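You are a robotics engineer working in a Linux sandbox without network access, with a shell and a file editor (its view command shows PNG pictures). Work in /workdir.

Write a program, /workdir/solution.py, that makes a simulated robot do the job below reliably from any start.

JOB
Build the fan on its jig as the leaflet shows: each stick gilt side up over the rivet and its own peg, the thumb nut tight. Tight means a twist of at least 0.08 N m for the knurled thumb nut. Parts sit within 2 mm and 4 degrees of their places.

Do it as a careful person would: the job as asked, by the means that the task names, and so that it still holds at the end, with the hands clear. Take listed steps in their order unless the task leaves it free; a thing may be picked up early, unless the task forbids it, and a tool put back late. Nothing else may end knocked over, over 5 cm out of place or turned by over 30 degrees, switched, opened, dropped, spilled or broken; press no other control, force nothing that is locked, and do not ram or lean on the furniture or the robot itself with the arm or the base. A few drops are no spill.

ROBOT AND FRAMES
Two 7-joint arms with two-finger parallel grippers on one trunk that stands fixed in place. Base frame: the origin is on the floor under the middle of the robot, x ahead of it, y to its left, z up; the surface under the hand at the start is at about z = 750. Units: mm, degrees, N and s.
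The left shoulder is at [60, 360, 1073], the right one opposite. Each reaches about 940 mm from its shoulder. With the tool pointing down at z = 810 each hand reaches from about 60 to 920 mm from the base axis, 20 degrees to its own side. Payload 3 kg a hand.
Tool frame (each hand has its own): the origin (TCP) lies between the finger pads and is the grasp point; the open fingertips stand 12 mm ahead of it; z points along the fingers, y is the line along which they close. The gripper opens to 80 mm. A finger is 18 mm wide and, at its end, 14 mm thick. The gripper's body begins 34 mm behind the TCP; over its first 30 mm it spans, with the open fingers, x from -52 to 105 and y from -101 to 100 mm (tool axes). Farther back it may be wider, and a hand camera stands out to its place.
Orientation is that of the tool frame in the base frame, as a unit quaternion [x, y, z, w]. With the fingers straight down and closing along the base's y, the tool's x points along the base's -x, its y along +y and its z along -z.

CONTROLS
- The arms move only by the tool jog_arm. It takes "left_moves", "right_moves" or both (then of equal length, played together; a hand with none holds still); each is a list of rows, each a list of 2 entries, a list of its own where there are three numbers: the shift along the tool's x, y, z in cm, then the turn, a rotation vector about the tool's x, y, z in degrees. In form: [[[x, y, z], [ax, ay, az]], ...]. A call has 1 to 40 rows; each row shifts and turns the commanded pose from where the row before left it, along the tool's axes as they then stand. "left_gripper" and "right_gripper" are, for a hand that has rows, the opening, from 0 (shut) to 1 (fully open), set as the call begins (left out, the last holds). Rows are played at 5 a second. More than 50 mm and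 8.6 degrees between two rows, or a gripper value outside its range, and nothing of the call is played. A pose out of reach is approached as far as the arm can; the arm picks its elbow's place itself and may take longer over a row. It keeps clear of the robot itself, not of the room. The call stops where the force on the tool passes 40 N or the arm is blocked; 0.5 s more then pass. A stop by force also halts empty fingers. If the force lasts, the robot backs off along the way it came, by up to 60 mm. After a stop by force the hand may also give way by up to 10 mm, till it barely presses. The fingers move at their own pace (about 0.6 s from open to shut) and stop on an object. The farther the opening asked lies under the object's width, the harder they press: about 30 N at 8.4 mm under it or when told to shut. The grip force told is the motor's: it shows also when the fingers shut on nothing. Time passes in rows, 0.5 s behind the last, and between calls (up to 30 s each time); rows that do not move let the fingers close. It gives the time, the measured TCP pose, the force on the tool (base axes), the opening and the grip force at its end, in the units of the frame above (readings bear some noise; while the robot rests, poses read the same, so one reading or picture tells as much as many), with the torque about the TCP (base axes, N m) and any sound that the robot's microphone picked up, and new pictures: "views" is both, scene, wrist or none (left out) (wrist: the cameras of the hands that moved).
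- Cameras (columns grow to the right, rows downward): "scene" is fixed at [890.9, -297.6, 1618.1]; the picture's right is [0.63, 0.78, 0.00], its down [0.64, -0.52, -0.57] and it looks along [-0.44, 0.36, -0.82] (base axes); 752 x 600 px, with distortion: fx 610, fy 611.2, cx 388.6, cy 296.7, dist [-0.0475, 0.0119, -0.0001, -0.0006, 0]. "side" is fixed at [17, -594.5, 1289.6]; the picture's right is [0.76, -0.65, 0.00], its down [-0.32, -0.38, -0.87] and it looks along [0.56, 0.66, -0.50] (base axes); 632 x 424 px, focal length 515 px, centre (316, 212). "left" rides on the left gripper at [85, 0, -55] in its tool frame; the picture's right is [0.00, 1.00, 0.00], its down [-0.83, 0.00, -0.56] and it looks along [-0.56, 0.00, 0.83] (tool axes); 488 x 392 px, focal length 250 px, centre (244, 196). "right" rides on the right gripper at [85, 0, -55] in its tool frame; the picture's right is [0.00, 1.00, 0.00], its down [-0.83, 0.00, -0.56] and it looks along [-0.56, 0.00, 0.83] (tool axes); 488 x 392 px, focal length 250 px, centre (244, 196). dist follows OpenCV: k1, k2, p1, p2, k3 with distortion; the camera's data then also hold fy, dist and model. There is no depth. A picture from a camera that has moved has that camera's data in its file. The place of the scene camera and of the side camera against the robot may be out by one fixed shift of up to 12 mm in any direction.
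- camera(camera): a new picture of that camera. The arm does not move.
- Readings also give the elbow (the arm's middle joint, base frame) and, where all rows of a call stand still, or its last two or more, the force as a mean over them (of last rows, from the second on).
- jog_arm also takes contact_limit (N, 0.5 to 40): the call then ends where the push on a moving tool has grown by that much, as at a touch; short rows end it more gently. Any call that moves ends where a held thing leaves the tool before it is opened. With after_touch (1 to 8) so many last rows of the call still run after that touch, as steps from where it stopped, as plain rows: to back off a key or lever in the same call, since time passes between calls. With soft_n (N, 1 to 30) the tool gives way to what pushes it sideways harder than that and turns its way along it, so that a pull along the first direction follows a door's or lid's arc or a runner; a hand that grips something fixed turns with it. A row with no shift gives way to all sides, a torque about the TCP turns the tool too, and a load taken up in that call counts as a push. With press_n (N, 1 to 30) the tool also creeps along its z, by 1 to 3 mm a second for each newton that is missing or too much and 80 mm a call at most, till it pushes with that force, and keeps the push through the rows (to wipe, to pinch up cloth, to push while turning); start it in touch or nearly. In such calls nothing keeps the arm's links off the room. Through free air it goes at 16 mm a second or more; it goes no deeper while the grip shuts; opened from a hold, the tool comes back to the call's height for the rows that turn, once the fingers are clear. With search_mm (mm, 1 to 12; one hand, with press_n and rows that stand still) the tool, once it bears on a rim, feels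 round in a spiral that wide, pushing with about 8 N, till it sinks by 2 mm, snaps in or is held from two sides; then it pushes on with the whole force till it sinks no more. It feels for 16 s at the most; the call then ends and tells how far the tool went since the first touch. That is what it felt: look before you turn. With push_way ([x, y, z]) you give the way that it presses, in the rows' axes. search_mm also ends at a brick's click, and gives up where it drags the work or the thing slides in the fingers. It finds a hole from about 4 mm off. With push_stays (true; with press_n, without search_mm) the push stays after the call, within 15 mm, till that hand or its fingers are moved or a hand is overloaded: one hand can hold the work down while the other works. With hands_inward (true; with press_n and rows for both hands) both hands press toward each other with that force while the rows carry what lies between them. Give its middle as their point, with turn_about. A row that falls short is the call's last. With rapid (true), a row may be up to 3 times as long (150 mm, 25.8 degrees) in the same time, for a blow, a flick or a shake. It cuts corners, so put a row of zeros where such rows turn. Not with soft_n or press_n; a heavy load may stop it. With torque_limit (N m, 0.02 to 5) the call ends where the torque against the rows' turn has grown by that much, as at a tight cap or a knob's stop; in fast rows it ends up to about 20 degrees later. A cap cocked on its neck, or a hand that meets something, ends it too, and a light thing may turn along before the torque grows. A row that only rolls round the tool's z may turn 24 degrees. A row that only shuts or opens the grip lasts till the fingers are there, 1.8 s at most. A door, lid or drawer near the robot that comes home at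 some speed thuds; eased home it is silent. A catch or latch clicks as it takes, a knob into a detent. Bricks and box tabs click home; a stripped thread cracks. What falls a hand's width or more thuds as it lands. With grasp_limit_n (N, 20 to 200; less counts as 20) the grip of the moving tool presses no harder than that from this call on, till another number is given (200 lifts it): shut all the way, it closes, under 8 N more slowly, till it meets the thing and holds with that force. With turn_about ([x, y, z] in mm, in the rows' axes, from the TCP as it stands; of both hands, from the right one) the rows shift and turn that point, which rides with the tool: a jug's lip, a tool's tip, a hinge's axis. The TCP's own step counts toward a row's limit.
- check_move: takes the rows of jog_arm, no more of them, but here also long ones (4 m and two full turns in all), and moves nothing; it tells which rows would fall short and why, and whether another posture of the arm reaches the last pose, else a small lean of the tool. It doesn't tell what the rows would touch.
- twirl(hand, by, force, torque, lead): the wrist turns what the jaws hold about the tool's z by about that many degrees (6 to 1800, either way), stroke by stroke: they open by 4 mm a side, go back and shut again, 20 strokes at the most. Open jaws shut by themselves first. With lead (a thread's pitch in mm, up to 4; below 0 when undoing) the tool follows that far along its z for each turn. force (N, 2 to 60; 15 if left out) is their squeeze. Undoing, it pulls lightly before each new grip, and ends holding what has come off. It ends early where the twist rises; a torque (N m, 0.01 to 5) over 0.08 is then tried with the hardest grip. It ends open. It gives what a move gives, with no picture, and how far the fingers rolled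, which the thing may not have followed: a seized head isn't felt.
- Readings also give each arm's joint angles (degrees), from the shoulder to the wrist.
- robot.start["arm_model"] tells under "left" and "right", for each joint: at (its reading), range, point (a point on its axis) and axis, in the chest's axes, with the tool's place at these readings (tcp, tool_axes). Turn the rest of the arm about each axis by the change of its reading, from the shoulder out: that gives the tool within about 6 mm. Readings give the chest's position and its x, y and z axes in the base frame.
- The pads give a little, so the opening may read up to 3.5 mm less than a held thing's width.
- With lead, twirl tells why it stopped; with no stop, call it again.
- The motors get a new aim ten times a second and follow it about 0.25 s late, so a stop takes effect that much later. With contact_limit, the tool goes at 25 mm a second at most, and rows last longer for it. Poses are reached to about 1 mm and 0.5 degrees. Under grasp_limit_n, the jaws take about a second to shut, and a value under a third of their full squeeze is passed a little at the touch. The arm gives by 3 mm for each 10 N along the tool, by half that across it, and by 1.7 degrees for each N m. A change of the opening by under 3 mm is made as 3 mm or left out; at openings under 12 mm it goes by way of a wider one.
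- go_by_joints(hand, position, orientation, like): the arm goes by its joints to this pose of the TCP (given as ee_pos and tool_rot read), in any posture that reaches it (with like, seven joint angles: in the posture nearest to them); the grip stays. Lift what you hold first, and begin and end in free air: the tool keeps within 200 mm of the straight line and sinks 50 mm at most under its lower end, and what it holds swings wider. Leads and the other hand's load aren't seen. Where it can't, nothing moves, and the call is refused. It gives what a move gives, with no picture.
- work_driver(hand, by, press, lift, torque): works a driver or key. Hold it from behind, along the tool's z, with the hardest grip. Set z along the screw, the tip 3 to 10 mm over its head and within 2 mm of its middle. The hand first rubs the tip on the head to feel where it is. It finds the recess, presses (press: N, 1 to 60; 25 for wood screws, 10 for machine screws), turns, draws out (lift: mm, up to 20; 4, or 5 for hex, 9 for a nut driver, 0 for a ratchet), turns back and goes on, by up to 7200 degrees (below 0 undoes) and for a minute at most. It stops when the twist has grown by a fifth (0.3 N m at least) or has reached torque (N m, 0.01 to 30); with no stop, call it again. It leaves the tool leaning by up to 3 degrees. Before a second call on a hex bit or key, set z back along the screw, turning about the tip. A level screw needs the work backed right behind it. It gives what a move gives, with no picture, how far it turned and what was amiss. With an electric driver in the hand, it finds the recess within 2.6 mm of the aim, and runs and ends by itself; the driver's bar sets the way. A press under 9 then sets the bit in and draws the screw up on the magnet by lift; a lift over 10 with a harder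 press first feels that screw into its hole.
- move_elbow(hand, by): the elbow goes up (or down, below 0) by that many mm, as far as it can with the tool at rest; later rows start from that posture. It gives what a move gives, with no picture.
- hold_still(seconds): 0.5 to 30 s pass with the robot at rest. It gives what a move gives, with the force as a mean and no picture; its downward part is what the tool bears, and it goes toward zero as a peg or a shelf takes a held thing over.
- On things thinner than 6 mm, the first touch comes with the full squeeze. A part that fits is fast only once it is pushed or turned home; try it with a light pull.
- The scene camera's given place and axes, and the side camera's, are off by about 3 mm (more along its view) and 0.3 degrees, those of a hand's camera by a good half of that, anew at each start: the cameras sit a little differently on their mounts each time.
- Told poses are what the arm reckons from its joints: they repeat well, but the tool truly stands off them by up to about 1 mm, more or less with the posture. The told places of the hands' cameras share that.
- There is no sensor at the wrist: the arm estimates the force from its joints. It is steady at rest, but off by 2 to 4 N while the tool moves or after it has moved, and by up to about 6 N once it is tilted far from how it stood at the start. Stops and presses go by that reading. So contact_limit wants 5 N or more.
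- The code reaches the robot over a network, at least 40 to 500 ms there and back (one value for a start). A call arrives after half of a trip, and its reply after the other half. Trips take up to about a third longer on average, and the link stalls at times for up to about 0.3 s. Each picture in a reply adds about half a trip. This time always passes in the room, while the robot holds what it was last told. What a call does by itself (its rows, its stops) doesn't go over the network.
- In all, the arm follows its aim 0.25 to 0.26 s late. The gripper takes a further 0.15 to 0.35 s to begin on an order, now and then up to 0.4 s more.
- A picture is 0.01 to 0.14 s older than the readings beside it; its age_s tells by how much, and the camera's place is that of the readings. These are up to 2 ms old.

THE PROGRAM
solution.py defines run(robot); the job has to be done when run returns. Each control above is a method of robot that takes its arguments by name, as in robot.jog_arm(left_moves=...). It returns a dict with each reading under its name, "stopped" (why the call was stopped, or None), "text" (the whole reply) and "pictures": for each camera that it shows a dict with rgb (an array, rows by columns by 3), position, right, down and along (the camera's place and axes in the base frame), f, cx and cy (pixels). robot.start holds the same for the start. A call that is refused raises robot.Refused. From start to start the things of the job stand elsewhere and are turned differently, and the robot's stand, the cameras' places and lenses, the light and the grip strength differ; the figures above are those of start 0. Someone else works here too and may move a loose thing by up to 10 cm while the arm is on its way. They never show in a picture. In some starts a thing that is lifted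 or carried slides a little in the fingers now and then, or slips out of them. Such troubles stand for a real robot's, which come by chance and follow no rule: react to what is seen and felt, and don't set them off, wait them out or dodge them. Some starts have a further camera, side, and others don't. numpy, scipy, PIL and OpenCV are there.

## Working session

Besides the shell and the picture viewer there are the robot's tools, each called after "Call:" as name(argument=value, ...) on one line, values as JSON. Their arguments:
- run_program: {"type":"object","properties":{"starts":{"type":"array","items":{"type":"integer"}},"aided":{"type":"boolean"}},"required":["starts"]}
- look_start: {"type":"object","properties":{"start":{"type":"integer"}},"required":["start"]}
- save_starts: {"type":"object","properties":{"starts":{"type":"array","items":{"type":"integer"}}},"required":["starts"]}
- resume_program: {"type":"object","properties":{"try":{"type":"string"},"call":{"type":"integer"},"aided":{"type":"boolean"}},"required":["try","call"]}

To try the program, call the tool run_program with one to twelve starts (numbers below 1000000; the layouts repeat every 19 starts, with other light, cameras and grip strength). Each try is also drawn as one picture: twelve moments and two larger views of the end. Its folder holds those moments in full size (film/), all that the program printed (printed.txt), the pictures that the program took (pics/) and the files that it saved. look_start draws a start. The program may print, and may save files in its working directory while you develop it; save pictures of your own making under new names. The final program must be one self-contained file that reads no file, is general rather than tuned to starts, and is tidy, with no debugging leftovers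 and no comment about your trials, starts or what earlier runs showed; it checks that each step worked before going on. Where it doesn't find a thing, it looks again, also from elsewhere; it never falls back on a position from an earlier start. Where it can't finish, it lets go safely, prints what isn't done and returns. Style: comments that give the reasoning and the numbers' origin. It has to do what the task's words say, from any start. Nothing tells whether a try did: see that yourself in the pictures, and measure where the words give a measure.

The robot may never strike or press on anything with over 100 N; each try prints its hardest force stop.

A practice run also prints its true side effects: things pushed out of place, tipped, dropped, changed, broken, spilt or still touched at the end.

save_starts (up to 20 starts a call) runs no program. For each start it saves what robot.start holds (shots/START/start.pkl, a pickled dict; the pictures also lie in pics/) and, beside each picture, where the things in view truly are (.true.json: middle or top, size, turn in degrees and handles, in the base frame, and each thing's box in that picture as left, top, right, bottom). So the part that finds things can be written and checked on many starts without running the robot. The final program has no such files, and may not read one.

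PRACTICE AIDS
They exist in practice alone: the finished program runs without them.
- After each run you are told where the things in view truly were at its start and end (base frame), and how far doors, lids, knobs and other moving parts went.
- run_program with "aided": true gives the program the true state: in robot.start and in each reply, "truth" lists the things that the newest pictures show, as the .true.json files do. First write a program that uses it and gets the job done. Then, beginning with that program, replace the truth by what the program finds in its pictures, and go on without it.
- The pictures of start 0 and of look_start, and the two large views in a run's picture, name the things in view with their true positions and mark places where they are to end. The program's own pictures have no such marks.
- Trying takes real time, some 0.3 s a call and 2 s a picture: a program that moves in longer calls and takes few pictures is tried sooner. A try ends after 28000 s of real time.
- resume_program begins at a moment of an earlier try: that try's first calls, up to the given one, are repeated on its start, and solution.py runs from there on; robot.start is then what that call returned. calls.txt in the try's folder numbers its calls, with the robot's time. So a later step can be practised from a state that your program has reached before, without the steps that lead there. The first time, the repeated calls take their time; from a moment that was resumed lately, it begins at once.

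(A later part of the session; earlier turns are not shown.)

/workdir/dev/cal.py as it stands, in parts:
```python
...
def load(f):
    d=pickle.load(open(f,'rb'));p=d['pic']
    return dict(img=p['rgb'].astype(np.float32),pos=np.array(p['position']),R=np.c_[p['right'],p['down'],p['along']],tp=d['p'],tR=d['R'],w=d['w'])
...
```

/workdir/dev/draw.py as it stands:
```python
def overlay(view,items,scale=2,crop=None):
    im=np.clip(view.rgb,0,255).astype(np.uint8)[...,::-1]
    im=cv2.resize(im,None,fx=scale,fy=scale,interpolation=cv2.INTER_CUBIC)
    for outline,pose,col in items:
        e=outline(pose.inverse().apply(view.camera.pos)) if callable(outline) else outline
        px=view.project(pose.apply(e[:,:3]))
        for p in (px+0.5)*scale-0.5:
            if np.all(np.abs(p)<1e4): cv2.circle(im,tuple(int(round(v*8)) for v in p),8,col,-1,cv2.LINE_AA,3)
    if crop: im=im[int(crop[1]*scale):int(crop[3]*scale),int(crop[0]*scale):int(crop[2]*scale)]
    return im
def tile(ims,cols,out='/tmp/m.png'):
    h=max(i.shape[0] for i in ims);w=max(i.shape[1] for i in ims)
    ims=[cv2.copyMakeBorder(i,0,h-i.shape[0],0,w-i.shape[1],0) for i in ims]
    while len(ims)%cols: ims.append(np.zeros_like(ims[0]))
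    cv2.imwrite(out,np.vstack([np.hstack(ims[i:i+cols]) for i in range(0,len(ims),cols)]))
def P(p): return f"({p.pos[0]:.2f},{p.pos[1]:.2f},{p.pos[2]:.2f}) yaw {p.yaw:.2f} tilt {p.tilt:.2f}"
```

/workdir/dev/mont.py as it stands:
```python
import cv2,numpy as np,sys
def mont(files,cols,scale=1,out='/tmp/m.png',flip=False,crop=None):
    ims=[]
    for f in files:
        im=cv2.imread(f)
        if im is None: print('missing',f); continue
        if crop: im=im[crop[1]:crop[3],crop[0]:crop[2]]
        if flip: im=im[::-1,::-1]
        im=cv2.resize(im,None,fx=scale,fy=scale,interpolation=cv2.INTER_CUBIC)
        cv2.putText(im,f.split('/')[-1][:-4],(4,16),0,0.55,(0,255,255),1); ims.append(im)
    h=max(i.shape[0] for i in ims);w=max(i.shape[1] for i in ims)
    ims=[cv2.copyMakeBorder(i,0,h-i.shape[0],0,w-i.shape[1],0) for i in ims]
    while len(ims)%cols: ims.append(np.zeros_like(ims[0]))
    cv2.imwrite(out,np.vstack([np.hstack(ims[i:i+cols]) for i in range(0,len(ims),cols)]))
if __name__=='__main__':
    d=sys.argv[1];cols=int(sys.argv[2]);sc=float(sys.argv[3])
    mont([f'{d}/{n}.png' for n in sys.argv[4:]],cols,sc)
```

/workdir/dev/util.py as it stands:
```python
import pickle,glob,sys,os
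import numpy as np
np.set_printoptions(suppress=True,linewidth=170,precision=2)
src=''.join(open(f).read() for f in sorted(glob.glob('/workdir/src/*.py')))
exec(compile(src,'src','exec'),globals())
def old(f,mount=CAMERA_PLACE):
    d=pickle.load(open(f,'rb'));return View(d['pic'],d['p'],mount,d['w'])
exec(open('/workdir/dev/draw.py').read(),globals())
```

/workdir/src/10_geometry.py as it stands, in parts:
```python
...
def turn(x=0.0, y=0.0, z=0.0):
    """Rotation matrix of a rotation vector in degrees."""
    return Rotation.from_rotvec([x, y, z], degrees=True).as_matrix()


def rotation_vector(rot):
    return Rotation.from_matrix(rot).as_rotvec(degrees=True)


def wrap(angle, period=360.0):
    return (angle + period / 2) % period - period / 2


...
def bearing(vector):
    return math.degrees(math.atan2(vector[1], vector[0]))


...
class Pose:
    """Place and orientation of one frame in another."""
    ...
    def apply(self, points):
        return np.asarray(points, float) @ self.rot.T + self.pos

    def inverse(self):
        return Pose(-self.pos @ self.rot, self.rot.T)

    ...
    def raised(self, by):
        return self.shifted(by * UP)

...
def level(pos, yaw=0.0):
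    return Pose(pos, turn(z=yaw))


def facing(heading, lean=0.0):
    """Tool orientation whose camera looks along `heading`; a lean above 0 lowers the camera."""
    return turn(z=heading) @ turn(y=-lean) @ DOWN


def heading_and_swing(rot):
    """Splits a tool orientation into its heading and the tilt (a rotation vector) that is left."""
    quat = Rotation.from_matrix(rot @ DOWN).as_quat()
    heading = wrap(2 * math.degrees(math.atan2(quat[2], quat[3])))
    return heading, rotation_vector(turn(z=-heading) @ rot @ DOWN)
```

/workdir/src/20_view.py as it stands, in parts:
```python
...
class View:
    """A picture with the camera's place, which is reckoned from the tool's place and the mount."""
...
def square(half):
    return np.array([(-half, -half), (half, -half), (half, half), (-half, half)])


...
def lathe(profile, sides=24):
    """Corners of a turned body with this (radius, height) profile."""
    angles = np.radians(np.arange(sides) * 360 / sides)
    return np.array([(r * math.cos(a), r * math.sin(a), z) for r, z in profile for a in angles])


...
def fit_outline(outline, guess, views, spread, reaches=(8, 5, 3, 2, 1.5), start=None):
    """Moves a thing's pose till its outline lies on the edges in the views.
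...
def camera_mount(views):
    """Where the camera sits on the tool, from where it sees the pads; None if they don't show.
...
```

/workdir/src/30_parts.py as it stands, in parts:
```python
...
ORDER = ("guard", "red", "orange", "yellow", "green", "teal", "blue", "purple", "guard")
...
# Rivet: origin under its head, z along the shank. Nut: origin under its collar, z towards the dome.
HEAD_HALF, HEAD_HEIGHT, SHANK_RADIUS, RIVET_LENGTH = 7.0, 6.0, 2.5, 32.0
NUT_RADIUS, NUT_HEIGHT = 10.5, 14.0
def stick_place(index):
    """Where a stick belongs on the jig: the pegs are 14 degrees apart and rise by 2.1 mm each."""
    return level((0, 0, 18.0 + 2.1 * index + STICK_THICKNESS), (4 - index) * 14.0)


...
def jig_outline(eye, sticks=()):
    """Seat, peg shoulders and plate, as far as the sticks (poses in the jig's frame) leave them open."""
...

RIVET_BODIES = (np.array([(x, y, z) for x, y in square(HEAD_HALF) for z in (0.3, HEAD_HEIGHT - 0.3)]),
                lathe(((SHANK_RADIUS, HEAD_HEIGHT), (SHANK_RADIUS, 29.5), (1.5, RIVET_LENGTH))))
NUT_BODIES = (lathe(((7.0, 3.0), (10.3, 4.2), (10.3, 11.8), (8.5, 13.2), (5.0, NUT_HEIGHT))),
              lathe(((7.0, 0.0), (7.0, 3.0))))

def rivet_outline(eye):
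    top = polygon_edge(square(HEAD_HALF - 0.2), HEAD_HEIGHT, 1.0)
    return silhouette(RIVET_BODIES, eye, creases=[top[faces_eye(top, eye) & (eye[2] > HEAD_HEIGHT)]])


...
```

View /tmp/m.png

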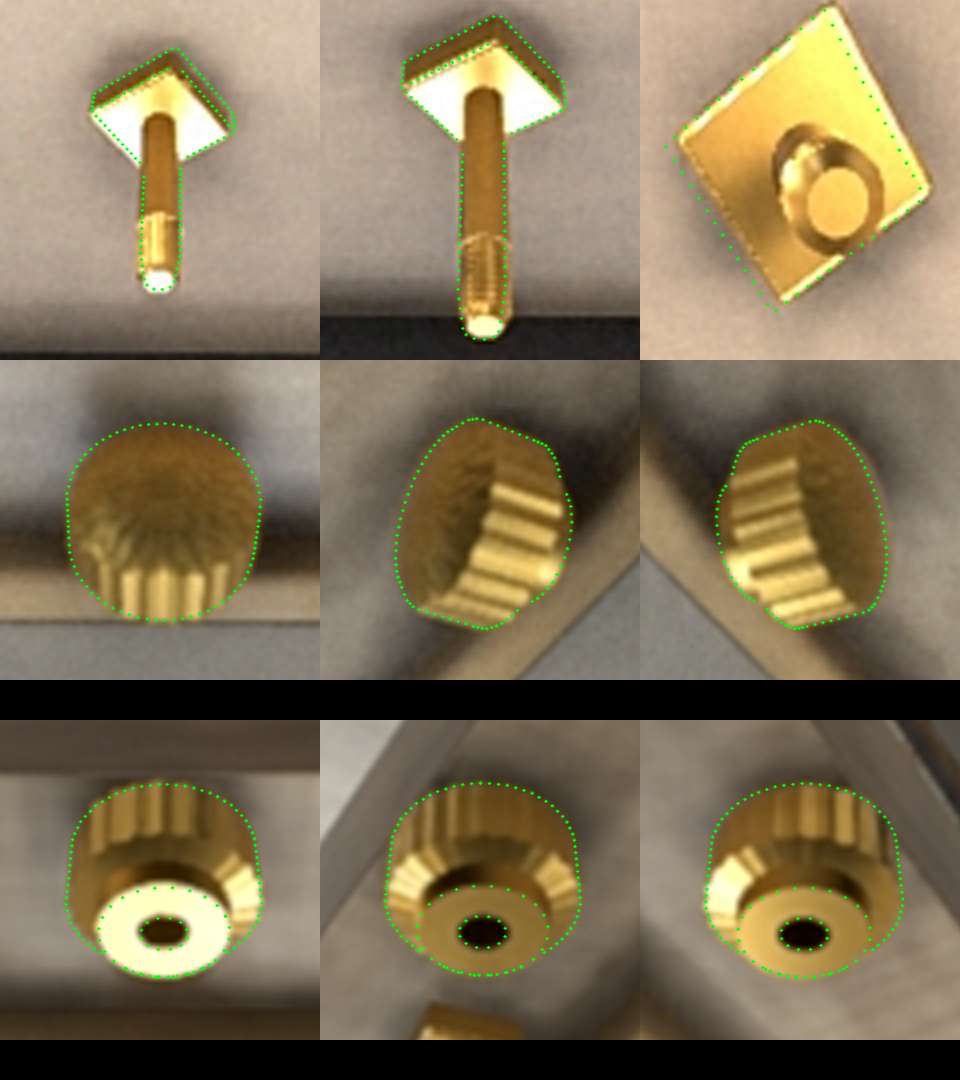

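```bash
cd /workdir && python3 - <<'EOF'
s=open('src/30_parts.py').read()
s=s.replace("RIVET_LENGTH = 7.0, 6.0, 2.5, 32.0","RIVET_LENGTH = 7.0, 4.0, 2.45, 32.0")
s=s.replace("for z in (0.3, HEAD_HEIGHT - 0.3)]","for z in (0.0, HEAD_HEIGHT)]").replace("(SHANK_RADIUS, 29.5), (1.5, RIVET_LENGTH)","(SHANK_RADIUS, 30.0), (1.6, RIVET_LENGTH)")
s=s.replace("lathe(((7.0, 3.0), (10.3, 4.2), (10.3, 11.8), (8.5, 13.2), (5.0, NUT_HEIGHT)))","lathe(((7.0, 3.3), (10.7, 4.3), (10.7, 11.8), (9.6, 12.9), (5.0, NUT_HEIGHT)))").replace("(7.0, 3.0)))","(7.0, 3.3)))")
s=s.replace("square(HEAD_HALF - 0.2)","square(HEAD_HALF - 0.1)")
open('src/30_parts.py','w').write(s)
EOF
cat > src/40_hand.py <<'EOF'


# ----------------------------------------------------------------------------------------------
# Moving a hand
# ----------------------------------------------------------------------------------------------

FULL_OPENING = 80.0
FINGERTIP = 12.0           # ahead of the TCP
ROW_MM, ROW_DEGREES = 45.0, 8.0  # just inside what a row may take
STILL = [[0, 0, 0], [0, 0, 0]]


class Trouble(Exception):
    """A step went wrong in a way that a fresh look and another go may mend."""


class Hand:
    def __init__(self, robot, side):
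        self.robot, self.side = robot, side
        self.sign = 1 if side == "left" else -1
        self.shoulder = np.array([60.0, 360.0 * self.sign, 1073.0])
        self.mount = CAMERA_PLACE
        self.note(robot.start)

    def note(self, reply):
        self.reply = reply
        self.pose = Pose(reply[f"{self.side}_ee_pos"],
                         Rotation.from_quat(reply[f"{self.side}_tool_rot"]).as_matrix())
        self.opening = reply[f"{self.side}_width"]
        self.force = np.array(reply[f"{self.side}_force"])
        self.joints = reply[f"{self.side}_joint angles"]
        self.stopped = reply.get("stopped")

    def jog(self, rows, opening=None, **options):
        if opening is not None:
            options[f"{self.side}_gripper"] = float(np.clip(opening / FULL_OPENING, 0, 1))
        for first in range(0, len(rows), 40):
            self.note(self.robot.jog_arm(**{f"{self.side}_moves": rows[first:first + 40],
                                            "views": "none", **options}))
            if self.stopped:
                break

    def look(self):
        """A picture taken at rest."""
        self.jog([STILL] * 2, views="wrist")
        return View(self.reply["pictures"][self.side], self.pose.pos, self.mount, self.opening)

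    def set_opening(self, opening, **options):
        self.jog([STILL] * 6, opening, **options)

    def wound(self, pose, wrist=-45.0):
        """The pose's heading, with whole turns added so that the last joint comes nearest `wrist`.

        That joint goes from -209 to 119 degrees and reads the heading against the arm's own bearing.
        """
        middle = bearing(pose.pos - self.shoulder) + self.sign * wrist
        return middle + wrap(heading_and_swing(pose.rot)[0] - middle)

    def rows(self, goals, step=ROW_MM, wrist=None):
        """Rows along straight legs through the goals.

        The hand turns the shorter way, or, given `wrist`, the way that its last joint has room for.
        """
        rows, here = [], self.pose
        heading = self.wound(here, self.joints[6])
        for goal in goals:
            start, swing = here, heading_and_swing(here.rot)[1]
            to_heading, to_swing = heading_and_swing(goal.rot)
            to_heading = heading + wrap(to_heading - heading) if wrist is None else self.wound(goal, wrist)
            angle = abs(to_heading - heading) + np.linalg.norm(to_swing - swing)
            count = max(1, math.ceil(max(start.gap(goal)[0] / step, angle / ROW_DEGREES)))
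            for share in np.arange(1, count + 1) / count:
                there = Pose(start.pos + share * (goal.pos - start.pos),
                             turn(z=heading + share * (to_heading - heading))
                             @ turn(*(swing + share * (to_swing - swing))) @ DOWN)
                change, here = here.inverse() @ there, there
                rows.append([(change.pos / 10).tolist(), rotation_vector(change.rot).tolist()])
            heading = to_heading
        return rows

    def move(self, *goals, step=ROW_MM, wrist=None, **options):
        self.jog(self.rows(goals, step, wrist) + [STILL] * 2, **options)

    def settle(self, goal):
        """Takes out what is left to a goal near by. The arm's aim moves in steps of 1 mm and 0.5
        degrees and saves up any remainder, so only whole steps are asked for."""
        for _ in range(3):
            change = self.pose.inverse() @ goal
            shift, spin = np.round(change.pos), np.round(2 * rotation_vector(change.rot)) / 2
            if not (shift.any() or spin.any()):
                return
            self.jog([[(shift / 10).tolist(), spin.tolist()], STILL, STILL])

    def lower(self, depth, limit=7.0, step=2.0, **options):
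        """Goes straight down, slowly, and stops at a touch. Tells whether there was one."""
        self.jog(self.rows([self.pose.raised(-depth)], step) + [STILL], contact_limit=limit, **options)
        return self.stopped is not None
EOF
cat > dev/wrap.py <<'EOF'


# ---- development wrapper ----
import pickle as _pickle
np.set_printoptions(suppress=True,linewidth=200,precision=2)
def log(*a):
    with open('log.txt','a') as f: print(*a,file=f)
def P(p): return "None" if p is None else f"({p.pos[0]:.2f},{p.pos[1]:.2f},{p.pos[2]:.2f}) yaw {p.yaw:.2f} tilt {p.tilt:.2f}"
_n=[0]; TRUTH={}
_note=Hand.note
def _note2(self,reply):
    _note(self,reply)
    h,s=heading_and_swing(self.pose.rot)
    log(f"    {self.side[0]} t={reply.get('time_s')} {self.pose.pos} h {h:.1f} sw {s[:2]} w {self.opening} gf {reply.get(self.side+'_gripper_force')} f {self.force} q7 {self.joints[6]}", self.stopped or '', *[l for l in reply.get('text','').split('\n') if 'sound' in l.lower() or 'heard' in l.lower()])
    if reply.get('truth'): TRUTH['now']=reply['truth']
Hand.note=_note2
_look=Hand.look
def _look2(self,*a,**k):
    v=_look(self,*a,**k); _n[0]+=1; v.n=_n[0]
    pic=dict(self.reply['pictures'][self.side]); rgb=pic.pop('rgb')
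    cv2.imwrite(f'v{_n[0]:03d}.png',np.asarray(rgb)[...,::-1])
    _pickle.dump(dict(pic=pic,p=self.pose.pos,m=self.mount,w=self.opening,side=self.side,truth=self.reply.get('truth')),open(f'v{_n[0]:03d}.pkl','wb'))
    log(f'  look v{_n[0]:03d}')
    return v
Hand.look=_look2
def things(t):
    if isinstance(t,dict):
        if 'things' in t: return t['things']
        return [x for v in t.values() for x in things(v)]
    return t
def true(name,t=None):
    return [x for x in things(t or TRUTH['now']) if name in x['name']]
def tlog(*names):
    for n in names:
        for x in true(n): log('  TRUE',x['name'],x['centre'],x['yaw'],x['tilt'],x['foot_top_z'])
EOF
cat > dev/build.sh <<'EOF'
#!/bin/bash
# usage: build.sh [extra files]  -> solution.py with the development wrapper
cd /workdir && cat src/*.py dev/wrap.py "$@" > solution.py && python3 -m py_compile solution.py
EOF
chmod +x dev/build.sh
cat >> dev/util.py <<'EOF'
def V(d,n,mount=None):
    f=f'{d}/v{n:03d}'; x=pickle.load(open(f+'.pkl','rb')); pic=dict(x['pic']); pic['rgb']=cv2.imread(f+'.png')[...,::-1]
    v=View(pic,x['p'],x['m'] if mount is None else mount,x['w']); v.truth=x['truth']; v.side=x['side']; v.n=n; return v
def R(n): return sorted(glob.glob(f'/workdir/runs/{n:03d}_*'))
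EOF
cat > dev/x1.py <<'EOF'
def run(robot):
    L,Rr=Hand(robot,'left'),Hand(robot,'right')
    T0=robot.start['truth']; log(str(T0)[:300])
    j=true('jig',T0)[0]; jig=level((j['centre'][0],j['centre'][1],760),j['yaw']+90)@Pose((-80,0,0))
    Rr.move(Pose((450,-300,1000),facing(0)))
    H=L
    r=true('rivet',T0)[0]; riv=level((*r['centre'][:2],r['foot_top_z'][0]+1),r['yaw'])
    hd=-30
    H.move(Pose(riv.pos+(0,0,150),facing(hd)),Pose(riv.pos+(0,0,60),facing(hd)),wrist=-45,opening=40)
    v=H.look(); H.mount=camera_mount([v]); log('mount',H.mount); v=H.look()
    riv,s=fit_outline(rivet_outline,riv,[v],(3,3,.3,.1,.1,4)); log('rivet',P(riv),s); tlog('rivet')
    g=Pose(riv.apply((0,0,28)),facing(hd))
    H.move(g.raised(20)); H.settle(g.raised(20)); H.lower(20); H.settle(g); H.look()
    H.set_opening(0); log(H.reply['text'])
    held=H.pose.inverse()@riv
    H.move(g.raised(50))
    v=H.look(); p,s=fit_outline(rivet_outline,v.tool@held,[v],(1,1,.3,.3,.3,4),(4,2,1.5)); log('held',P(held),'->',P(v.tool.inverse()@p),s); held=v.tool.inverse()@p
    seat=jig@Pose((0,0,12)); k=round(wrap(p.yaw-seat.yaw)/90); seat=seat@level((0,0,0),90*k)
    goal=seat@held.inverse(); goal=Pose(goal.pos,facing(heading_and_swing(goal.rot)[0]))
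    H.move(goal.raised(35)); v=H.look()
    jig,s=fit_outline(jig_outline,jig,[v],(3,3,1.5,.2,.2,2)); log('jig',P(jig),s)
    p,s=fit_outline(rivet_outline,v.tool@held,[v],(1,1,.3,.3,.3,4),(4,2,1.5)); log('held',P(v.tool.inverse()@p),s); held=v.tool.inverse()@p
    seat=jig@level((0,0,12),90*k)
    goal=seat@held.inverse(); rot=facing(heading_and_swing(goal.rot)[0]); goal=Pose(seat.pos-rot@held.pos,rot)
    H.move(goal.raised(8)); H.settle(goal.raised(8)); log('err',P(seat.inverse()@H.pose@held))
    v=H.look()
    t=H.lower(10); log('touch',t,'err',P(seat.inverse()@H.pose@held),H.reply['text'])
    H.look(); tlog('rivet')
    H.set_opening(30); H.move(H.pose.raised(40)); H.look(); tlog('rivet','jig')
    # sticks
    guards=true('guard',T0)
    for i,name in enumerate(ORDER[:3]):
        t=[x for x in true(name,T0) if name!='guard' or x['centre'][1]>200][0]
        st=level((*t['centre'][:2],772),t['yaw'])@Pose((-81.5,0,0))
        other=H; H=L if t['centre'][1]>100 else Rr
        if H is not other: other.move(other.pose.raised(100),Pose((450,other.sign*350,1000),facing(0)),wrist=-45)
        GR=Pose((44,0,FINGERTIP-2-3),DOWN)
        g=st@GR
        H.move(H.pose.raised(max(0,880-H.pose.pos[2])),g.raised(110),g.raised(48),wrist=-45,opening=34)
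        v=H.look()
        if H.mount is CAMERA_PLACE: H.mount=camera_mount([v]); log('mount',H.mount); v=H.look()
        st,s=fit_outline(stick_outline,st,[v],(4,4,1.5,.5,.5,2)); log('stick',name,P(st),s)
        st=level(st.apply((44,0,0)),st.yaw)@Pose((-44,0,0))
        g=st@GR
        H.move(g.raised(12));H.settle(g.raised(12)); H.lower(12); H.settle(g); H.look()
        H.set_opening(0)
        held=H.pose.inverse()@st
        H.move(g.raised(10),step=5);H.move(g.raised(60))
        v=H.look(); p,s=fit_outline(stick_outline,v.tool@held,[v],(2,2,2,2,2,2)); log('held',P(held),'->',P(v.tool.inverse()@p),s); held=v.tool.inverse()@p
        place=jig@stick_place(i)
        hov=Pose((*place.apply((0,-25,0))[:2],jig.pos[2]+52),place.rot)
        H.move((hov@held.inverse()).raised(20),hov@held.inverse(),wrist=-45)
        v=H.look(); p,s=fit_outline(stick_outline,v.tool@held,[v],(2,2,2,2,2,2)); log('held',P(v.tool.inverse()@p),s); held=v.tool.inverse()@p
        cov=[stick_place(k) for k in range(i)]+[jig.inverse()@p]
        jig,s=fit_outline(lambda e:jig_outline(e,cov),jig,[v],(3,3,1.5,.2,.2,1)); log('jig',P(jig),s)
        place=jig@stick_place(i)
        above=place.raised(jig.pos[2]+49-place.pos[2])
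        H.move(above@held.inverse()); H.settle(above@held.inverse()); log('err',P(place.inverse()@H.pose@held))
        H.look()
        t=H.lower((H.pose@held).pos[2]-place.pos[2]-3.5); log('touch',t,'err',P(place.inverse()@H.pose@held))
        v=H.look(); p,s=fit_outline(stick_outline,v.tool@held,[v],(2,2,2,2,2,2)); log('held',P(v.tool.inverse()@p),s,'at',P(place.inverse()@p))
        H.set_opening(26); H.move(H.pose.raised(45),step=15)
        v=H.look(); p,s=fit_outline(stick_outline,place,[v],(2,2,2,2,2,2)); log('placed',P(place.inverse()@p),s); tlog('rivet',name,'jig')
    H.move(H.pose.raised(100))
EOF
dev/build.sh dev/x1.py
```

```text
(no output)
```

Call:
run_program(starts=[3], aided=true)

```text
start 3: the program ran to its end; ended at 147 s after 91 calls; force stops 0; side effects: none; picture: runs/008_start3/film.png
truly, at the start (base frame, mm): fan jig middle [493.0, 50.0, 780.0], turned -90.0 degrees; fan rivet middle [350.0, 96.0, 775.0], turned -46.0 degrees; fan guard stick middle [373.0, 347.0, 770.0], turned 90.0 degrees; red fan stick middle [538.0, -246.0, 770.0], turned -90.0 degrees; orange fan stick middle [503.0, 347.0, 770.0], turned 90.0 degrees; yellow fan stick middle [343.0, -246.0, 770.0], turned -90.0 degrees; green fan stick middle [603.0, -246.0, 770.0], turned -90.0 degrees; teal fan stick middle [438.0, 347.0, 770.0], turned 90.0 degrees; blue fan stick middle [408.0, -246.0, 770.0], turned -90.0 degrees; purple fan stick middle [568.0, 347.0, 770.0], turned 90.0 degrees; fan guard stick middle [473.0, -246.0, 770.0], turned -90.0 degrees; knurled thumb nut middle [321.0, 207.0, 766.0], turned 154.0 degrees; fan leaflet middle [782.0, 14.0, 883.0], turned -93.0 degrees; fan kit board middle [468.0, 50.0, 759.0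], turned -90.0 degrees
truly, at the end (base frame, mm): fan jig middle [493.0, 50.0, 780.0], turned -90.0 degrees; fan rivet middle [413.0, 51.0, 789.0], turned -90.0 degrees; fan guard stick middle [454.0, 122.0, 779.0], turned 50.0 degrees; red fan stick middle [474.0, 105.0, 781.0], turned 42.0 degrees; orange fan stick middle [487.0, 89.0, 793.0], turned 28.0 degrees; yellow fan stick middle [343.0, -246.0, 770.0], turned -90.0 degrees; green fan stick middle [603.0, -246.0, 770.0], turned -90.0 degrees; teal fan stick middle [438.0, 347.0, 770.0], turned 90.0 degrees; blue fan stick middle [408.0, -246.0, 770.0], turned -90.0 degrees; purple fan stick middle [568.0, 347.0, 770.0], turned 90.0 degrees; fan guard stick middle [473.0, -246.0, 770.0], turned -90.0 degrees; knurled thumb nut middle [321.0, 207.0, 766.0], turned 154.0 degrees; fan kit board middle [468.0, 50.0, 759.0], turned -90.0 degrees; fan leaflet middle [782.0, 14.0, 883.0], turned -93.0 degrees
```

```bash
cd /workdir && cut -c1-190 runs/008_start3/log.txt | sed -n 1,150p
```

```text
    l t=0.0 [ 619.3  293.9 1082.9] h 0.0 sw [0. 0.] w 79.9 gf 0.1 f [0. 0. 0.] q7 6.9 
    r t=0.0 [ 550.1 -266.2  997.9] h 0.1 sw [0. 0.] w 79.9 gf 0.1 f [0. 0. 0.] q7 10.5 
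[{'name': 'fan jig', 'centre': [493.0, 50.0, 780.0], 'size': [330.0, 210.0, 42.0], 'yaw': -90.0, 'tilt': 0, 'foot_top_z': [759.0, 801.0]}, {'name': 'fan rivet', 'centre': [350.0, 96.0, 775.0
    r t=1.6 [ 449.1 -300.   999.8] h 0.0 sw [0. 0.] w 79.9 gf 0.1 f [ 1.9 -0.6 -2.1] q7 7.5 
    l t=4.8 [349.7  96.  820. ] h -29.9 sw [-0.11 -0.03] w 39.9 gf 0.1 f [ 1.2 -0.7 -0.9] q7 19.5 
    l t=5.8 [349.7  96.  820.1] h -29.9 sw [-0.08 -0.14] w 39.9 gf 0.1 f [ 0.9 -0.9 -1.1] q7 19.5 
  look v001
mount [ 84.    -1.   -55.52]
    l t=6.8 [349.7  96.  820.1] h -29.9 sw [-0.08 -0.14] w 39.9 gf 0.0 f [ 0.9 -0.9 -1.1] q7 19.5 
  look v002
rivet (349.93,96.04,759.51) yaw -45.44 tilt 0.03 0.888
  TRUE fan rivet [350.0, 96.0, 775.0] -46.0 0 [759.0, 791.0]
    l t=8.1 [349.8  96.5 807.6] h -29.9 sw [-0.11 -0.03] w 39.9 gf 0.1 f [ 2.6 -0.3 -0.3] q7 22.2 
    l t=10.9 [350.3  96.  787.9] h -29.9 sw [-0.08 -0.14] w 39.9 gf 0.0 f [ 1.  -0.3  0.9] q7 25.9 
    l t=11.8 [350.3  96.  787.9] h -29.9 sw [-0.08 -0.14] w 39.9 gf 0.1 f [ 1.  -0.3  0.9] q7 25.9 
  look v003
    l t=14.1 [350.4  95.9 787.9] h -29.9 sw [0.24 0.42] w 4.3 gf 32.8 f [ 1.1 -0.5  0.6] q7 25.9 
time_s: 14.1
left_ee_pos: [350.4, 95.9, 787.9]
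left_tool_rot: [0.258, 0.966, 0.003, -0.003]
left_force: [1.1, -0.5, 0.6]
left_mean force: [1.09, -0.45, 0.56]
left_wrist_torque: [0.12, 0.07, 0.12]
left_width: 4.3
left_gripper_force: 32.8
left_joint angles: [24.7, 14.9, 13.4, 155.2, -18.5, 11.3, 25.9]
left_elbow: [196.0, 276.0, 1358.0]
right_ee_pos: [449.4, -299.9, 999.8]
right_tool_rot: [-0.001, 1.0, 0.0, 0.0]
right_force: [1.9, 1.1, -0.8]
right_mean force: [1.92, 0.84, -0.77]
right_wrist_torque: [-0.28, 0.24, 0.33]
right_width: 79.9
right_gripper_force: 0.0
right_joint angles: [5.5, -21.2, 3.3, 152.3, 1.6, 48.8, 7.5]
right_elbow: [22.3, -359.0, 1397.1]
left joints allow a turn about the tool's z of: [270.0, -150.0]
chest position: [0.1, -0.0, 1073.0]
chest axes: [[1.0, 0.0, 0.0], [0.0, 1.0, 0.0], [0.0, 0.0, 1.0]]
    l t=15.5 [349.7  96.3 837.2] h -30.0 sw [-0.16 -0.28] w 4.3 gf 33.0 f [0.8 1.8 0.2] q7 15.8 
    l t=16.4 [349.7  96.4 837.1] h -30.0 sw [-0.16 -0.28] w 4.3 gf 33.2 f [0.8 1.8 0.1] q7 15.8 
  look v004
held (0.27,-0.24,28.39) yaw -164.47 tilt 179.49 -> (-0.16,-0.08,28.69) yaw -163.70 tilt 179.46 0.7857142857142857
    l t=18.7 [412.7  49.8 835.7] h -73.9 sw [-0.07  0.09] w 4.3 gf 33.3 f [ 0.4 -1.1 -0.4] q7 -21.8 
    l t=19.7 [412.7  49.8 835.8] h -73.7 sw [-0.07  0.09] w 4.3 gf 33.1 f [ 0.3 -1.1 -0.3] q7 -21.7 
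  look v005
jig (412.74,49.74,759.98) yaw 0.15 tilt 0.09 0.9849246231155779
held (-0.05,-0.03,28.74) yaw -165.05 tilt 179.39 0.8028169014084507
    l t=21.0 [413.1  49.5 808.5] h -74.9 sw [0.02 0.16] w 4.3 gf 33.0 f [ 0.3 -0.9 -0.5] q7 -19.1 
err (0.24,0.36,7.78) yaw 0.01 tilt 0.41
    l t=22.0 [413.1  49.6 808.5] h -74.9 sw [0.02 0.16] w 4.3 gf 32.9 f [ 0.3 -0.9 -0.5] q7 -19.1 
  look v006
    l t=23.8 [413.1  50.2 801.7] h -74.9 sw [0.02 0.16] w 4.3 gf 33.5 f [ 0.4 -1.5  0.3] q7 -18.3 stopped in row 6 (left hand): the force on the tool changed by as much as was asked; the com
touch True err (-0.47,0.35,0.98) yaw 0.01 tilt 0.41 time_s: 23.8
left_ee_pos: [413.1, 50.2, 801.7]
left_tool_rot: [0.608, 0.794, 0.001, -0.001]
left_force: [0.4, -1.5, 0.3]
left_wrist_torque: [0.16, 0.17, -0.08]
left_width: 4.3
left_gripper_force: 33.5
left_joint angles: [17.0, 20.5, 20.8, 141.6, -21.0, 20.5, -18.3]
left_elbow: [226.1, 278.2, 1342.1]
right_ee_pos: [449.4, -299.9, 999.8]
right_tool_rot: [-0.001, 1.0, 0.0, 0.0]
right_force: [1.7, 0.3, -0.3]
right_wrist_torque: [-0.12, 0.13, 0.19]
right_width: 79.9
right_gripper_force: 0.1
right_joint angles: [5.5, -21.2, 3.3, 152.3, 1.6, 48.8, 7.5]
right_elbow: [22.3, -359.0, 1397.1]
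left joints allow a turn about the tool's z of: [220.0, -200.0]
chest position: [0.1, -0.0, 1073.0]
chest axes: [[1.0, 0.0, 0.0], [0.0, 1.0, 0.0], [0.0, 0.0, 1.0]]
stopped in row 6 (left hand): the force on the tool changed by as much as was asked; the commanded pose now lies on the row's line, as far along as the tool got
    l t=24.8 [413.1  50.1 801.7] h -74.9 sw [0.02 0.16] w 4.3 gf 33.0 f [ 0.6 -1.5  0.5] q7 -18.3 
  look v007
  TRUE fan rivet [413.0, 51.0, 789.0] -91.0 0 [773.0, 805.0]
    l t=27.1 [413.1  50.1 801.6] h -74.9 sw [0.02 0.16] w 30.4 gf 0.0 f [ 0.5 -1.7  0.1] q7 -18.3 
    l t=28.2 [413.2  50.3 841. ] h -74.9 sw [0.02 0.16] w 30.4 gf 0.1 f [ 0.9 -0.4 -0.1] q7 -23.2 
    l t=29.2 [413.1  50.3 840.9] h -74.9 sw [0.02 0.16] w 30.4 gf 0.0 f [ 0.9 -0.4 -0.1] q7 -23.2 
  look v008
  TRUE fan rivet [413.0, 50.0, 789.0] -91.0 0 [773.0, 805.0]
  TRUE fan jig [493.0, 50.0, 780.0] -90.0 0 [759.0, 801.0]
    l t=35.1 [372.8 309.1 827.1] h 90.0 sw [ 0.08 -0.08] w 34.3 gf 0.1 f [ 0.2 -0.4  0.8] q7 95.0 
    l t=36.1 [372.7 309.  827.1] h 89.9 sw [ 0.08 -0.08] w 34.3 gf 0.1 f [ 0.2 -0.3  0.8] q7 95.0 
  look v009
stick guard (372.83,264.56,772.82) yaw 90.08 tilt 0.57 0.9635416666666666
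    l t=37.4 [372.7 308.4 791.5] h 90.2 sw [0.   0.16] w 34.3 gf 0.2 f [1.1 0.1 0. ] q7 114.9 
    l t=39.4 [373.1 308.7 779.6] h 90.2 sw [0.   0.16] w 34.3 gf 0.1 f [ 2.   0.4 -0.7] q7 110.4 
    l t=40.4 [373.  308.7 779.6] h 90.2 sw [0.   0.16] w 34.3 gf 0.0 f [ 1.9  0.4 -0.7] q7 110.4 
  look v010
    l t=42.8 [373.  308.7 779.6] h 90.2 sw [0.   0.16] w 13.5 gf 33.0 f [ 1.9  0.5 -0.8] q7 110.4 
    l t=44.2 [372.6 308.9 788.8] h 90.2 sw [0.   0.16] w 13.5 gf 33.0 f [ 1.9 -0.6 -2.4] q7 104.5 
    l t=45.6 [372.5 308.2 839.4] h 90.2 sw [-0.   -0.16] w 13.5 gf 33.0 f [ 1.3 -0.4 -0.6] q7 96.9 
    l t=46.6 [372.5 308.1 839.3] h 90.2 sw [-0.   -0.16] w 13.5 gf 33.4 f [ 1.3 -0.4 -0.6] q7 96.9 
  look v011
held (44.12,0.29,7.33) yaw -179.92 tilt 179.84 -> (44.37,-0.04,7.46) yaw 179.92 tilt 179.59 0.9640287769784173
    l t=49.0 [458.   72.3 820.2] h 56.1 sw [ 0.3  -0.42] w 13.5 gf 32.7 f [ 1.7 -0.5 -0.2] q7 103.5 
    l t=50.0 [458.   72.5 820.1] h 55.9 sw [ 0.35 -0.32] w 13.5 gf 32.7 f [ 1.7 -0.5 -0.3] q7 103.5 
  look v012
held (44.22,-0.01,7.29) yaw 179.99 tilt 179.53 0.9357142857142857
jig (413.57,50.58,759.25) yaw 0.05 tilt 0.24 0.9081081081081082
    l t=51.3 [438.9  87.3 816.3] h 56.1 sw [-0.57 -0.34] w 13.5 gf 32.9 f [ 2.5 -0.4  1.2] q7 103.8 
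    l t=52.5 [437.6  86.4 816.2] h 56.1 sw [-0.52 -0.24] w 13.5 gf 32.6 f [ 2.4 -0.1  0.3] q7 104.1 
    l t=53.6 [437.   87.3 816.1] h 56.1 sw [-0.63 -0.45] w 13.5 gf 32.9 f [ 2.4  0.  -0.2] q7 104.1 
    l t=54.8 [438.3  87.9 816.2] h 56.1 sw [-0.63 -0.45] w 13.5 gf 32.5 f [ 2.2  0.4 -0.3] q7 103.9 
err (0.75,0.08,29.32) yaw 0.00 tilt 0.09
    l t=55.8 [438.3  87.9 816.3] h 56.1 sw [-0.63 -0.45] w 13.5 gf 32.6 f [ 2.2  0.4 -0.4] q7 103.9 
  look v013
    l t=57.7 [438.9  87.6 808.8] h 56.1 sw [-0.47 -0.4 ] w 13.5 gf 32.7 f [ 2.9  0.4 -0.2] q7 104.7 stopped in row 6 (left hand): the force on the tool changed by as much as was asked; the c
touch True err (0.81,-0.54,21.95) yaw 0.00 tilt 0.09
    l t=58.6 [439.   87.4 808.9] h 56.1 sw [-0.47 -0.4 ] w 13.5 gf 32.7 f [ 2.8  0.4 -0.3] q7 104.7 
  look v014
held (46.16,0.23,3.08) yaw -179.44 tilt 178.08 0.7071428571428572 at (-1.26,-0.56,26.28) yaw -0.47 tilt 1.71
    l t=60.9 [439.   87.4 808.9] h 56.1 sw [-0.47 -0.4 ] w 26.4 gf 0.0 f [ 2.9  0.2 -0.2] q7 104.7 
    l t=62.5 [438.6  87.9 854.1] h 56.1 sw [-0.47 -0.4 ] w 26.4 gf 0.1 f [ 1.4 -0.2 -0.6] q7 99.3 
    l t=63.5 [438.7  87.9 854. ] h 56.1 sw [-0.47 -0.4 ] w 26.4 gf 0.2 f [ 1.5 -0.2 -0.6] q7 99.3 
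  look v015
placed (-1.76,1.25,3.19) yaw -0.67 tilt 1.67 0.6868131868131868
  TRUE fan rivet [413.0, 50.0, 789.0] -90.0 0 [773.0, 805.0]
  TRUE fan guard stick [460.0, 118.0, 791.0] 56.0 10 [773.0, 809.0]
  TRUE fan guard stick [473.0, -246.0, 770.0] -90.0 0 [769.0, 771.0]
  TRUE fan jig [493.0, 50.0, 780.0] -90.0 0 [759.0, 801.0]
    l t=66.8 [ 449.4  350.4 1000. ] h 0.0 sw [-0.23  0.11] w 26.4 gf 0.1 f [ 1.2 -0.6 -0.4] q7 2.6 
    r t=71.3 [ 538.5 -208.2  827.3] h -90.0 sw [ 0.16 -0.  ] w 33.7 gf 0.1 f [ 0.2 -0.2 -1.8] q7 113.3 
    r t=72.3 [ 538.5 -208.2  827.3] h -90.0 sw [ 0.16 -0.  ] w 33.7 gf 0.1 f [ 0.2 -0.6 -1.8] q7 113.3 
  look v016
mount [ 84.41  -0.49 -54.91]
    r t=73.4 [ 538.4 -208.2  827.3] h -90.0 sw [ 0.16 -0.  ] w 33.7 gf 0.1 f [ 0.3 -0.5 -1.9] q7 113.3 
  look v017
stick red (537.76,-163.75,773.21) yaw -89.94 tilt 0.73 1.0
    r t=74.6 [ 537.3 -207.7  791.7] h -89.9 sw [-0.16  0.  ] w 33.7 gf 0.0 f [-0.1 -1.5 -1.1] q7 111.9 
    r t=75.8 [ 538.8 -207.9  791.7] h -89.9 sw [-0.16  0.  ] w 33.7 gf 0.2 f [ 0.5 -1.3 -1.9] q7 110.5 
    r t=77.0 [ 537.7 -208.3  791.8] h -89.9 sw [-0.16  0.  ] w 33.7 gf 0.0 f [ 0.7 -1.  -1.8] q7 110.4 
    r t=78.2 [ 537.6 -206.8  792. ] h -89.9 sw [-0.16  0.  ] w 33.7 gf 0.1 f [ 0.4 -1.6 -0.7] q7 108.6 
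    r t=80.2 [ 538.2 -206.8  779. ] h -89.9 sw [-0.16  0.  ] w 33.7 gf 0.1 f [ 1.9  0.5 -0.4] q7 106.2 
    r t=81.4 [ 537.7 -208.3  780.5] h -89.9 sw [-0.16  0.  ] w 33.7 gf 0.1 f [ 1.2  0.2 -0.3] q7 106.0 
    r t=82.6 [ 537.8 -207.   779.8] h -89.9 sw [-0.16  0.  ] w 33.7 gf 0.1 f [ 1.   0.1 -1.9] q7 106.2 
    r t=83.8 [ 538.2 -207.8  780.1] h -89.9 sw [-0.16  0.  ] w 33.7 gf 0.2 f [ 1.1  0.2 -1.5] q7 106.1 
    r t=84.7 [ 538.2 -207.8  780.1] h -89.9 sw [-0.16  0.  ] w 33.7 gf 0.0 f [ 1.   0.2 -1.5] q7 106.1 
  look v018
    r t=87.0 [ 538.2 -207.8  780.1] h -89.9 sw [-0.16  0.  ] w 13.5 gf 33.6 f [ 0.9  0.2 -1.2] q7 106.1 
    r t=88.3 [ 537.5 -208.1  789.5] h -89.9 sw [-0.16  0.  ] w 13.5 gf 32.8 f [ 0.6  0.1 -2.2] q7 106.1 
    r t=89.7 [ 537.  -207.1  839.5] h -89.9 sw [0.16 0.16] w 13.5 gf 32.9 f [-0.7  2.1 -1.8] q7 106.4 
    r t=90.7 [ 537.1 -207.1  839.4] h -89.9 sw [0.16 0.16] w 13.5 gf 33.5 f [-0.7  2.2 -1.8] q7 106.4 
  look v019
held (44.05,-0.35,7.45) yaw -179.98 tilt 179.84 -> (44.32,0.01,6.94) yaw -179.86 tilt 179.28 0.9420289855072463
    r t=95.4 [463.2  61.6 818.2] h 41.8 sw [-0.93 -0.5 ] w 13.5 gf 32.7 f [ 1.1  1.3 -1.2] q7 20.0 
    r t=96.3 [463.2  61.5 818.2] h 42.3 sw [-0.93 -0.5 ] w 13.5 gf 33.1 f [ 0.4  0.8 -1.4] q7 19.5 
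  look v020
```

```bash
cd /workdir && cut -c1-130 runs/008_start3/log.txt | sed -n '151,$p'; python3 dev/mont.py runs/008_start3 3 1 v002 v005 v007 v009 v012 v013 v014 v015 v020
```

```text
held (44.95,-0.00,6.26) yaw -179.92 tilt 179.26 0.9492753623188406
jig (413.09,50.62,760.62) yaw -0.01 tilt 0.12 0.9795918367346939
    r t=97.6 [447.   80.5 816.5] h 41.8 sw [-0.35 -0.6 ] w 13.5 gf 32.8 f [-0.9  0.5 -1.7] q7 22.1 
    r t=98.8 [446.5  81.4 816.5] h 41.8 sw [-0.35 -0.6 ] w 13.5 gf 33.1 f [-0.8  0.4 -1.8] q7 22.2 
    r t=100.0 [445.8  81.2 816.4] h 41.8 sw [-0.35 -0.6 ] w 13.5 gf 33.3 f [-0.7  0.5 -1.7] q7 22.3 
    r t=101.2 [446.2  80.4 816.4] h 41.8 sw [-0.35 -0.6 ] w 13.5 gf 32.4 f [-1.2  1.  -1.3] q7 22.2 
err (-0.35,-0.05,26.94) yaw -0.24 tilt 0.09
    r t=102.2 [446.2  80.4 816.4] h 41.8 sw [-0.35 -0.6 ] w 13.5 gf 32.5 f [-1.4  0.8 -1.3] q7 22.2 
  look v021
    r t=104.6 [446.   80.1 803.9] h 41.8 sw [-0.35 -0.6 ] w 13.5 gf 32.9 f [ 0.1 -1.3  1.4] q7 22.8 stopped in row 9 (right hand):
touch True err (-0.70,-0.11,14.44) yaw -0.24 tilt 0.09
    r t=105.6 [446.   80.1 803.8] h 41.8 sw [-0.35 -0.6 ] w 13.5 gf 33.0 f [ 0.1 -1.4  1.2] q7 22.8 
  look v022
held (47.80,-0.02,1.88) yaw 179.91 tilt 175.94 0.5172413793103449 at (-3.60,-0.15,18.71) yaw -0.03 tilt 3.69
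    r t=107.8 [446.   80.1 803.9] h 41.8 sw [-0.35 -0.6 ] w 26.4 gf 0.0 f [ 0.2 -1.   0.6] q7 22.8 
    r t=109.4 [446.2  79.7 848.4] h 41.8 sw [-0.35 -0.6 ] w 26.4 gf 0.0 f [-0.4 -0.2 -2.6] q7 20.3 
    r t=110.4 [446.3  79.7 848.4] h 41.8 sw [-0.35 -0.6 ] w 26.4 gf 0.0 f [-0.4  0.1 -2.6] q7 20.3 
  look v023
placed (-1.25,0.28,2.19) yaw -0.22 tilt 0.63 0.9378531073446328
  TRUE fan rivet [413.0, 51.0, 789.0] -90.0 0 [773.0, 805.0]
  TRUE red fan stick [474.0, 105.0, 781.0] 42.0 0 [780.0, 782.0]
  TRUE fan jig [493.0, 50.0, 780.0] -90.0 0 [759.0, 801.0]
    r t=114.0 [ 450.8 -350.9  998.5] h 0.2 sw [ 0.34 -0.12] w 26.4 gf 0.0 f [ 0.5  0.4 -0.7] q7 -1.2 
    l t=118.4 [503.7 309.5 825.9] h 90.0 sw [-0.08  0.24] w 34.3 gf 0.1 f [ 1.1  0.1 -0.3] q7 99.0 
    l t=119.4 [503.7 309.6 826.1] h 90.0 sw [-0.08  0.24] w 34.3 gf 0.0 f [ 1.   0.  -0.2] q7 99.0 
  look v024
stick orange (503.20,264.86,772.78) yaw 90.08 tilt 0.58 1.0
    l t=120.7 [502.3 309.1 792. ] h 90.0 sw [ 0.08 -0.24] w 34.3 gf 0.2 f [ 1.8  0.  -1.2] q7 101.4 
    l t=121.9 [503.6 308.9 790.9] h 90.0 sw [ 0.08 -0.24] w 34.3 gf 0.0 f [ 1.4  0.2 -0.8] q7 101.5 
    l t=123.8 [503.6 308.8 778.6] h 89.9 sw [ 0.08 -0.24] w 34.3 gf 0.0 f [ 1.7 -1.4 -0.3] q7 101.8 
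    l t=125.0 [503.6 309.1 779.8] h 90.0 sw [ 0.08 -0.24] w 34.3 gf 0.0 f [ 1.7 -1.4 -1.1] q7 101.8 
    l t=126.0 [503.6 309.1 779.8] h 90.0 sw [ 0.08 -0.24] w 34.3 gf 0.0 f [ 1.7 -1.5 -1.1] q7 101.8 
  look v025
    l t=128.2 [503.6 309.1 779.8] h 90.0 sw [ 0.08 -0.24] w 13.5 gf 32.8 f [ 1.7 -1.5 -1.1] q7 101.8 
    l t=129.6 [503.7 309.  789. ] h 90.0 sw [ 0.08 -0.24] w 13.5 gf 32.9 f [ 1.1 -1.3 -1.8] q7 101.4 
    l t=131.0 [502.7 308.9 839.1] h 90.5 sw [-0.08  0.24] w 13.5 gf 33.5 f [ 1.3 -1.4  0.2] q7 98.8 
    l t=132.0 [502.7 308.9 838.9] h 90.5 sw [-0.08  0.24] w 13.5 gf 33.7 f [ 1.3 -1.4  0.2] q7 98.8 
  look v026
held (44.27,0.39,7.28) yaw 179.92 tilt 179.74 -> (44.63,-0.20,6.78) yaw 179.70 tilt 179.30 0.9571428571428572
    l t=134.9 [463.  49. 820.] h 27.5 sw [ 0.17 -0.75] w 13.5 gf 32.8 f [ 0.2 -0.6  0. ] q7 79.3 
    l t=135.8 [463.1  49.1 820.1] h 27.5 sw [ 0.17 -0.75] w 13.5 gf 32.9 f [ 0.2 -0.6 -0.1] q7 79.3 
  look v027
held (45.01,-0.17,6.24) yaw 179.78 tilt 179.18 0.9642857142857143
jig (413.49,50.46,759.48) yaw 0.06 tilt 0.29 0.9316770186335404
    l t=137.1 [453.1  71.8 816. ] h 28.0 sw [-0.17 -1.14] w 13.5 gf 33.2 f [ 1.8 -0.6  0.3] q7 79.2 
err (0.35,-0.04,25.18) yaw 0.17 tilt 0.06
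    l t=138.1 [453.1  71.8 816. ] h 27.9 sw [-0.19 -1.25] w 13.5 gf 33.4 f [ 1.8 -0.6  0.1] q7 79.1 
  look v028
    l t=139.8 [453.5  71.7 809.2] h 28.0 sw [-0.28 -1.11] w 13.5 gf 32.6 f [ 1.6 -0.2  0.3] q7 79.7 stopped in row 6 (left hand): 
touch True err (0.62,-0.32,18.40) yaw 0.17 tilt 0.08
    l t=140.8 [453.6  71.7 809.2] h 28.0 sw [-0.28 -1.11] w 13.5 gf 33.5 f [ 1.6 -0.2  0.3] q7 79.7 
  look v029
held (47.75,-0.07,1.14) yaw 179.60 tilt 177.28 0.5815602836879432 at (-2.10,-0.28,23.47) yaw 0.38 tilt 1.90
    l t=142.9 [453.6  71.7 809.2] h 28.0 sw [-0.28 -1.11] w 26.4 gf 0.0 f [ 1.6 -0.2  0.3] q7 79.7 
    l t=144.5 [453.3  72.  854. ] h 28.0 sw [-0.28 -1.11] w 26.4 gf 0.1 f [ 1.9  0.3 -1.4] q7 74.5 
    l t=145.5 [453.4  71.9 853.9] h 28.0 sw [-0.28 -1.11] w 26.4 gf 0.1 f [ 1.9  0.3 -1.5] q7 74.5 
  look v030
placed (-1.54,-2.21,4.01) yaw 0.03 tilt 1.19 0.65
  TRUE fan rivet [413.0, 51.0, 789.0] -90.0 0 [773.0, 805.0]
  TRUE orange fan stick [487.0, 89.0, 793.0] 28.0 13 [774.0, 812.0]
  TRUE fan jig [493.0, 50.0, 780.0] -90.0 0 [759.0, 801.0]
    l t=147.1 [453.1  71.5 953.9] h 28.0 sw [-0.28 -1.11] w 26.4 gf 0.0 f [ 2.1  0.1 -2.1] q7 65.1 
```

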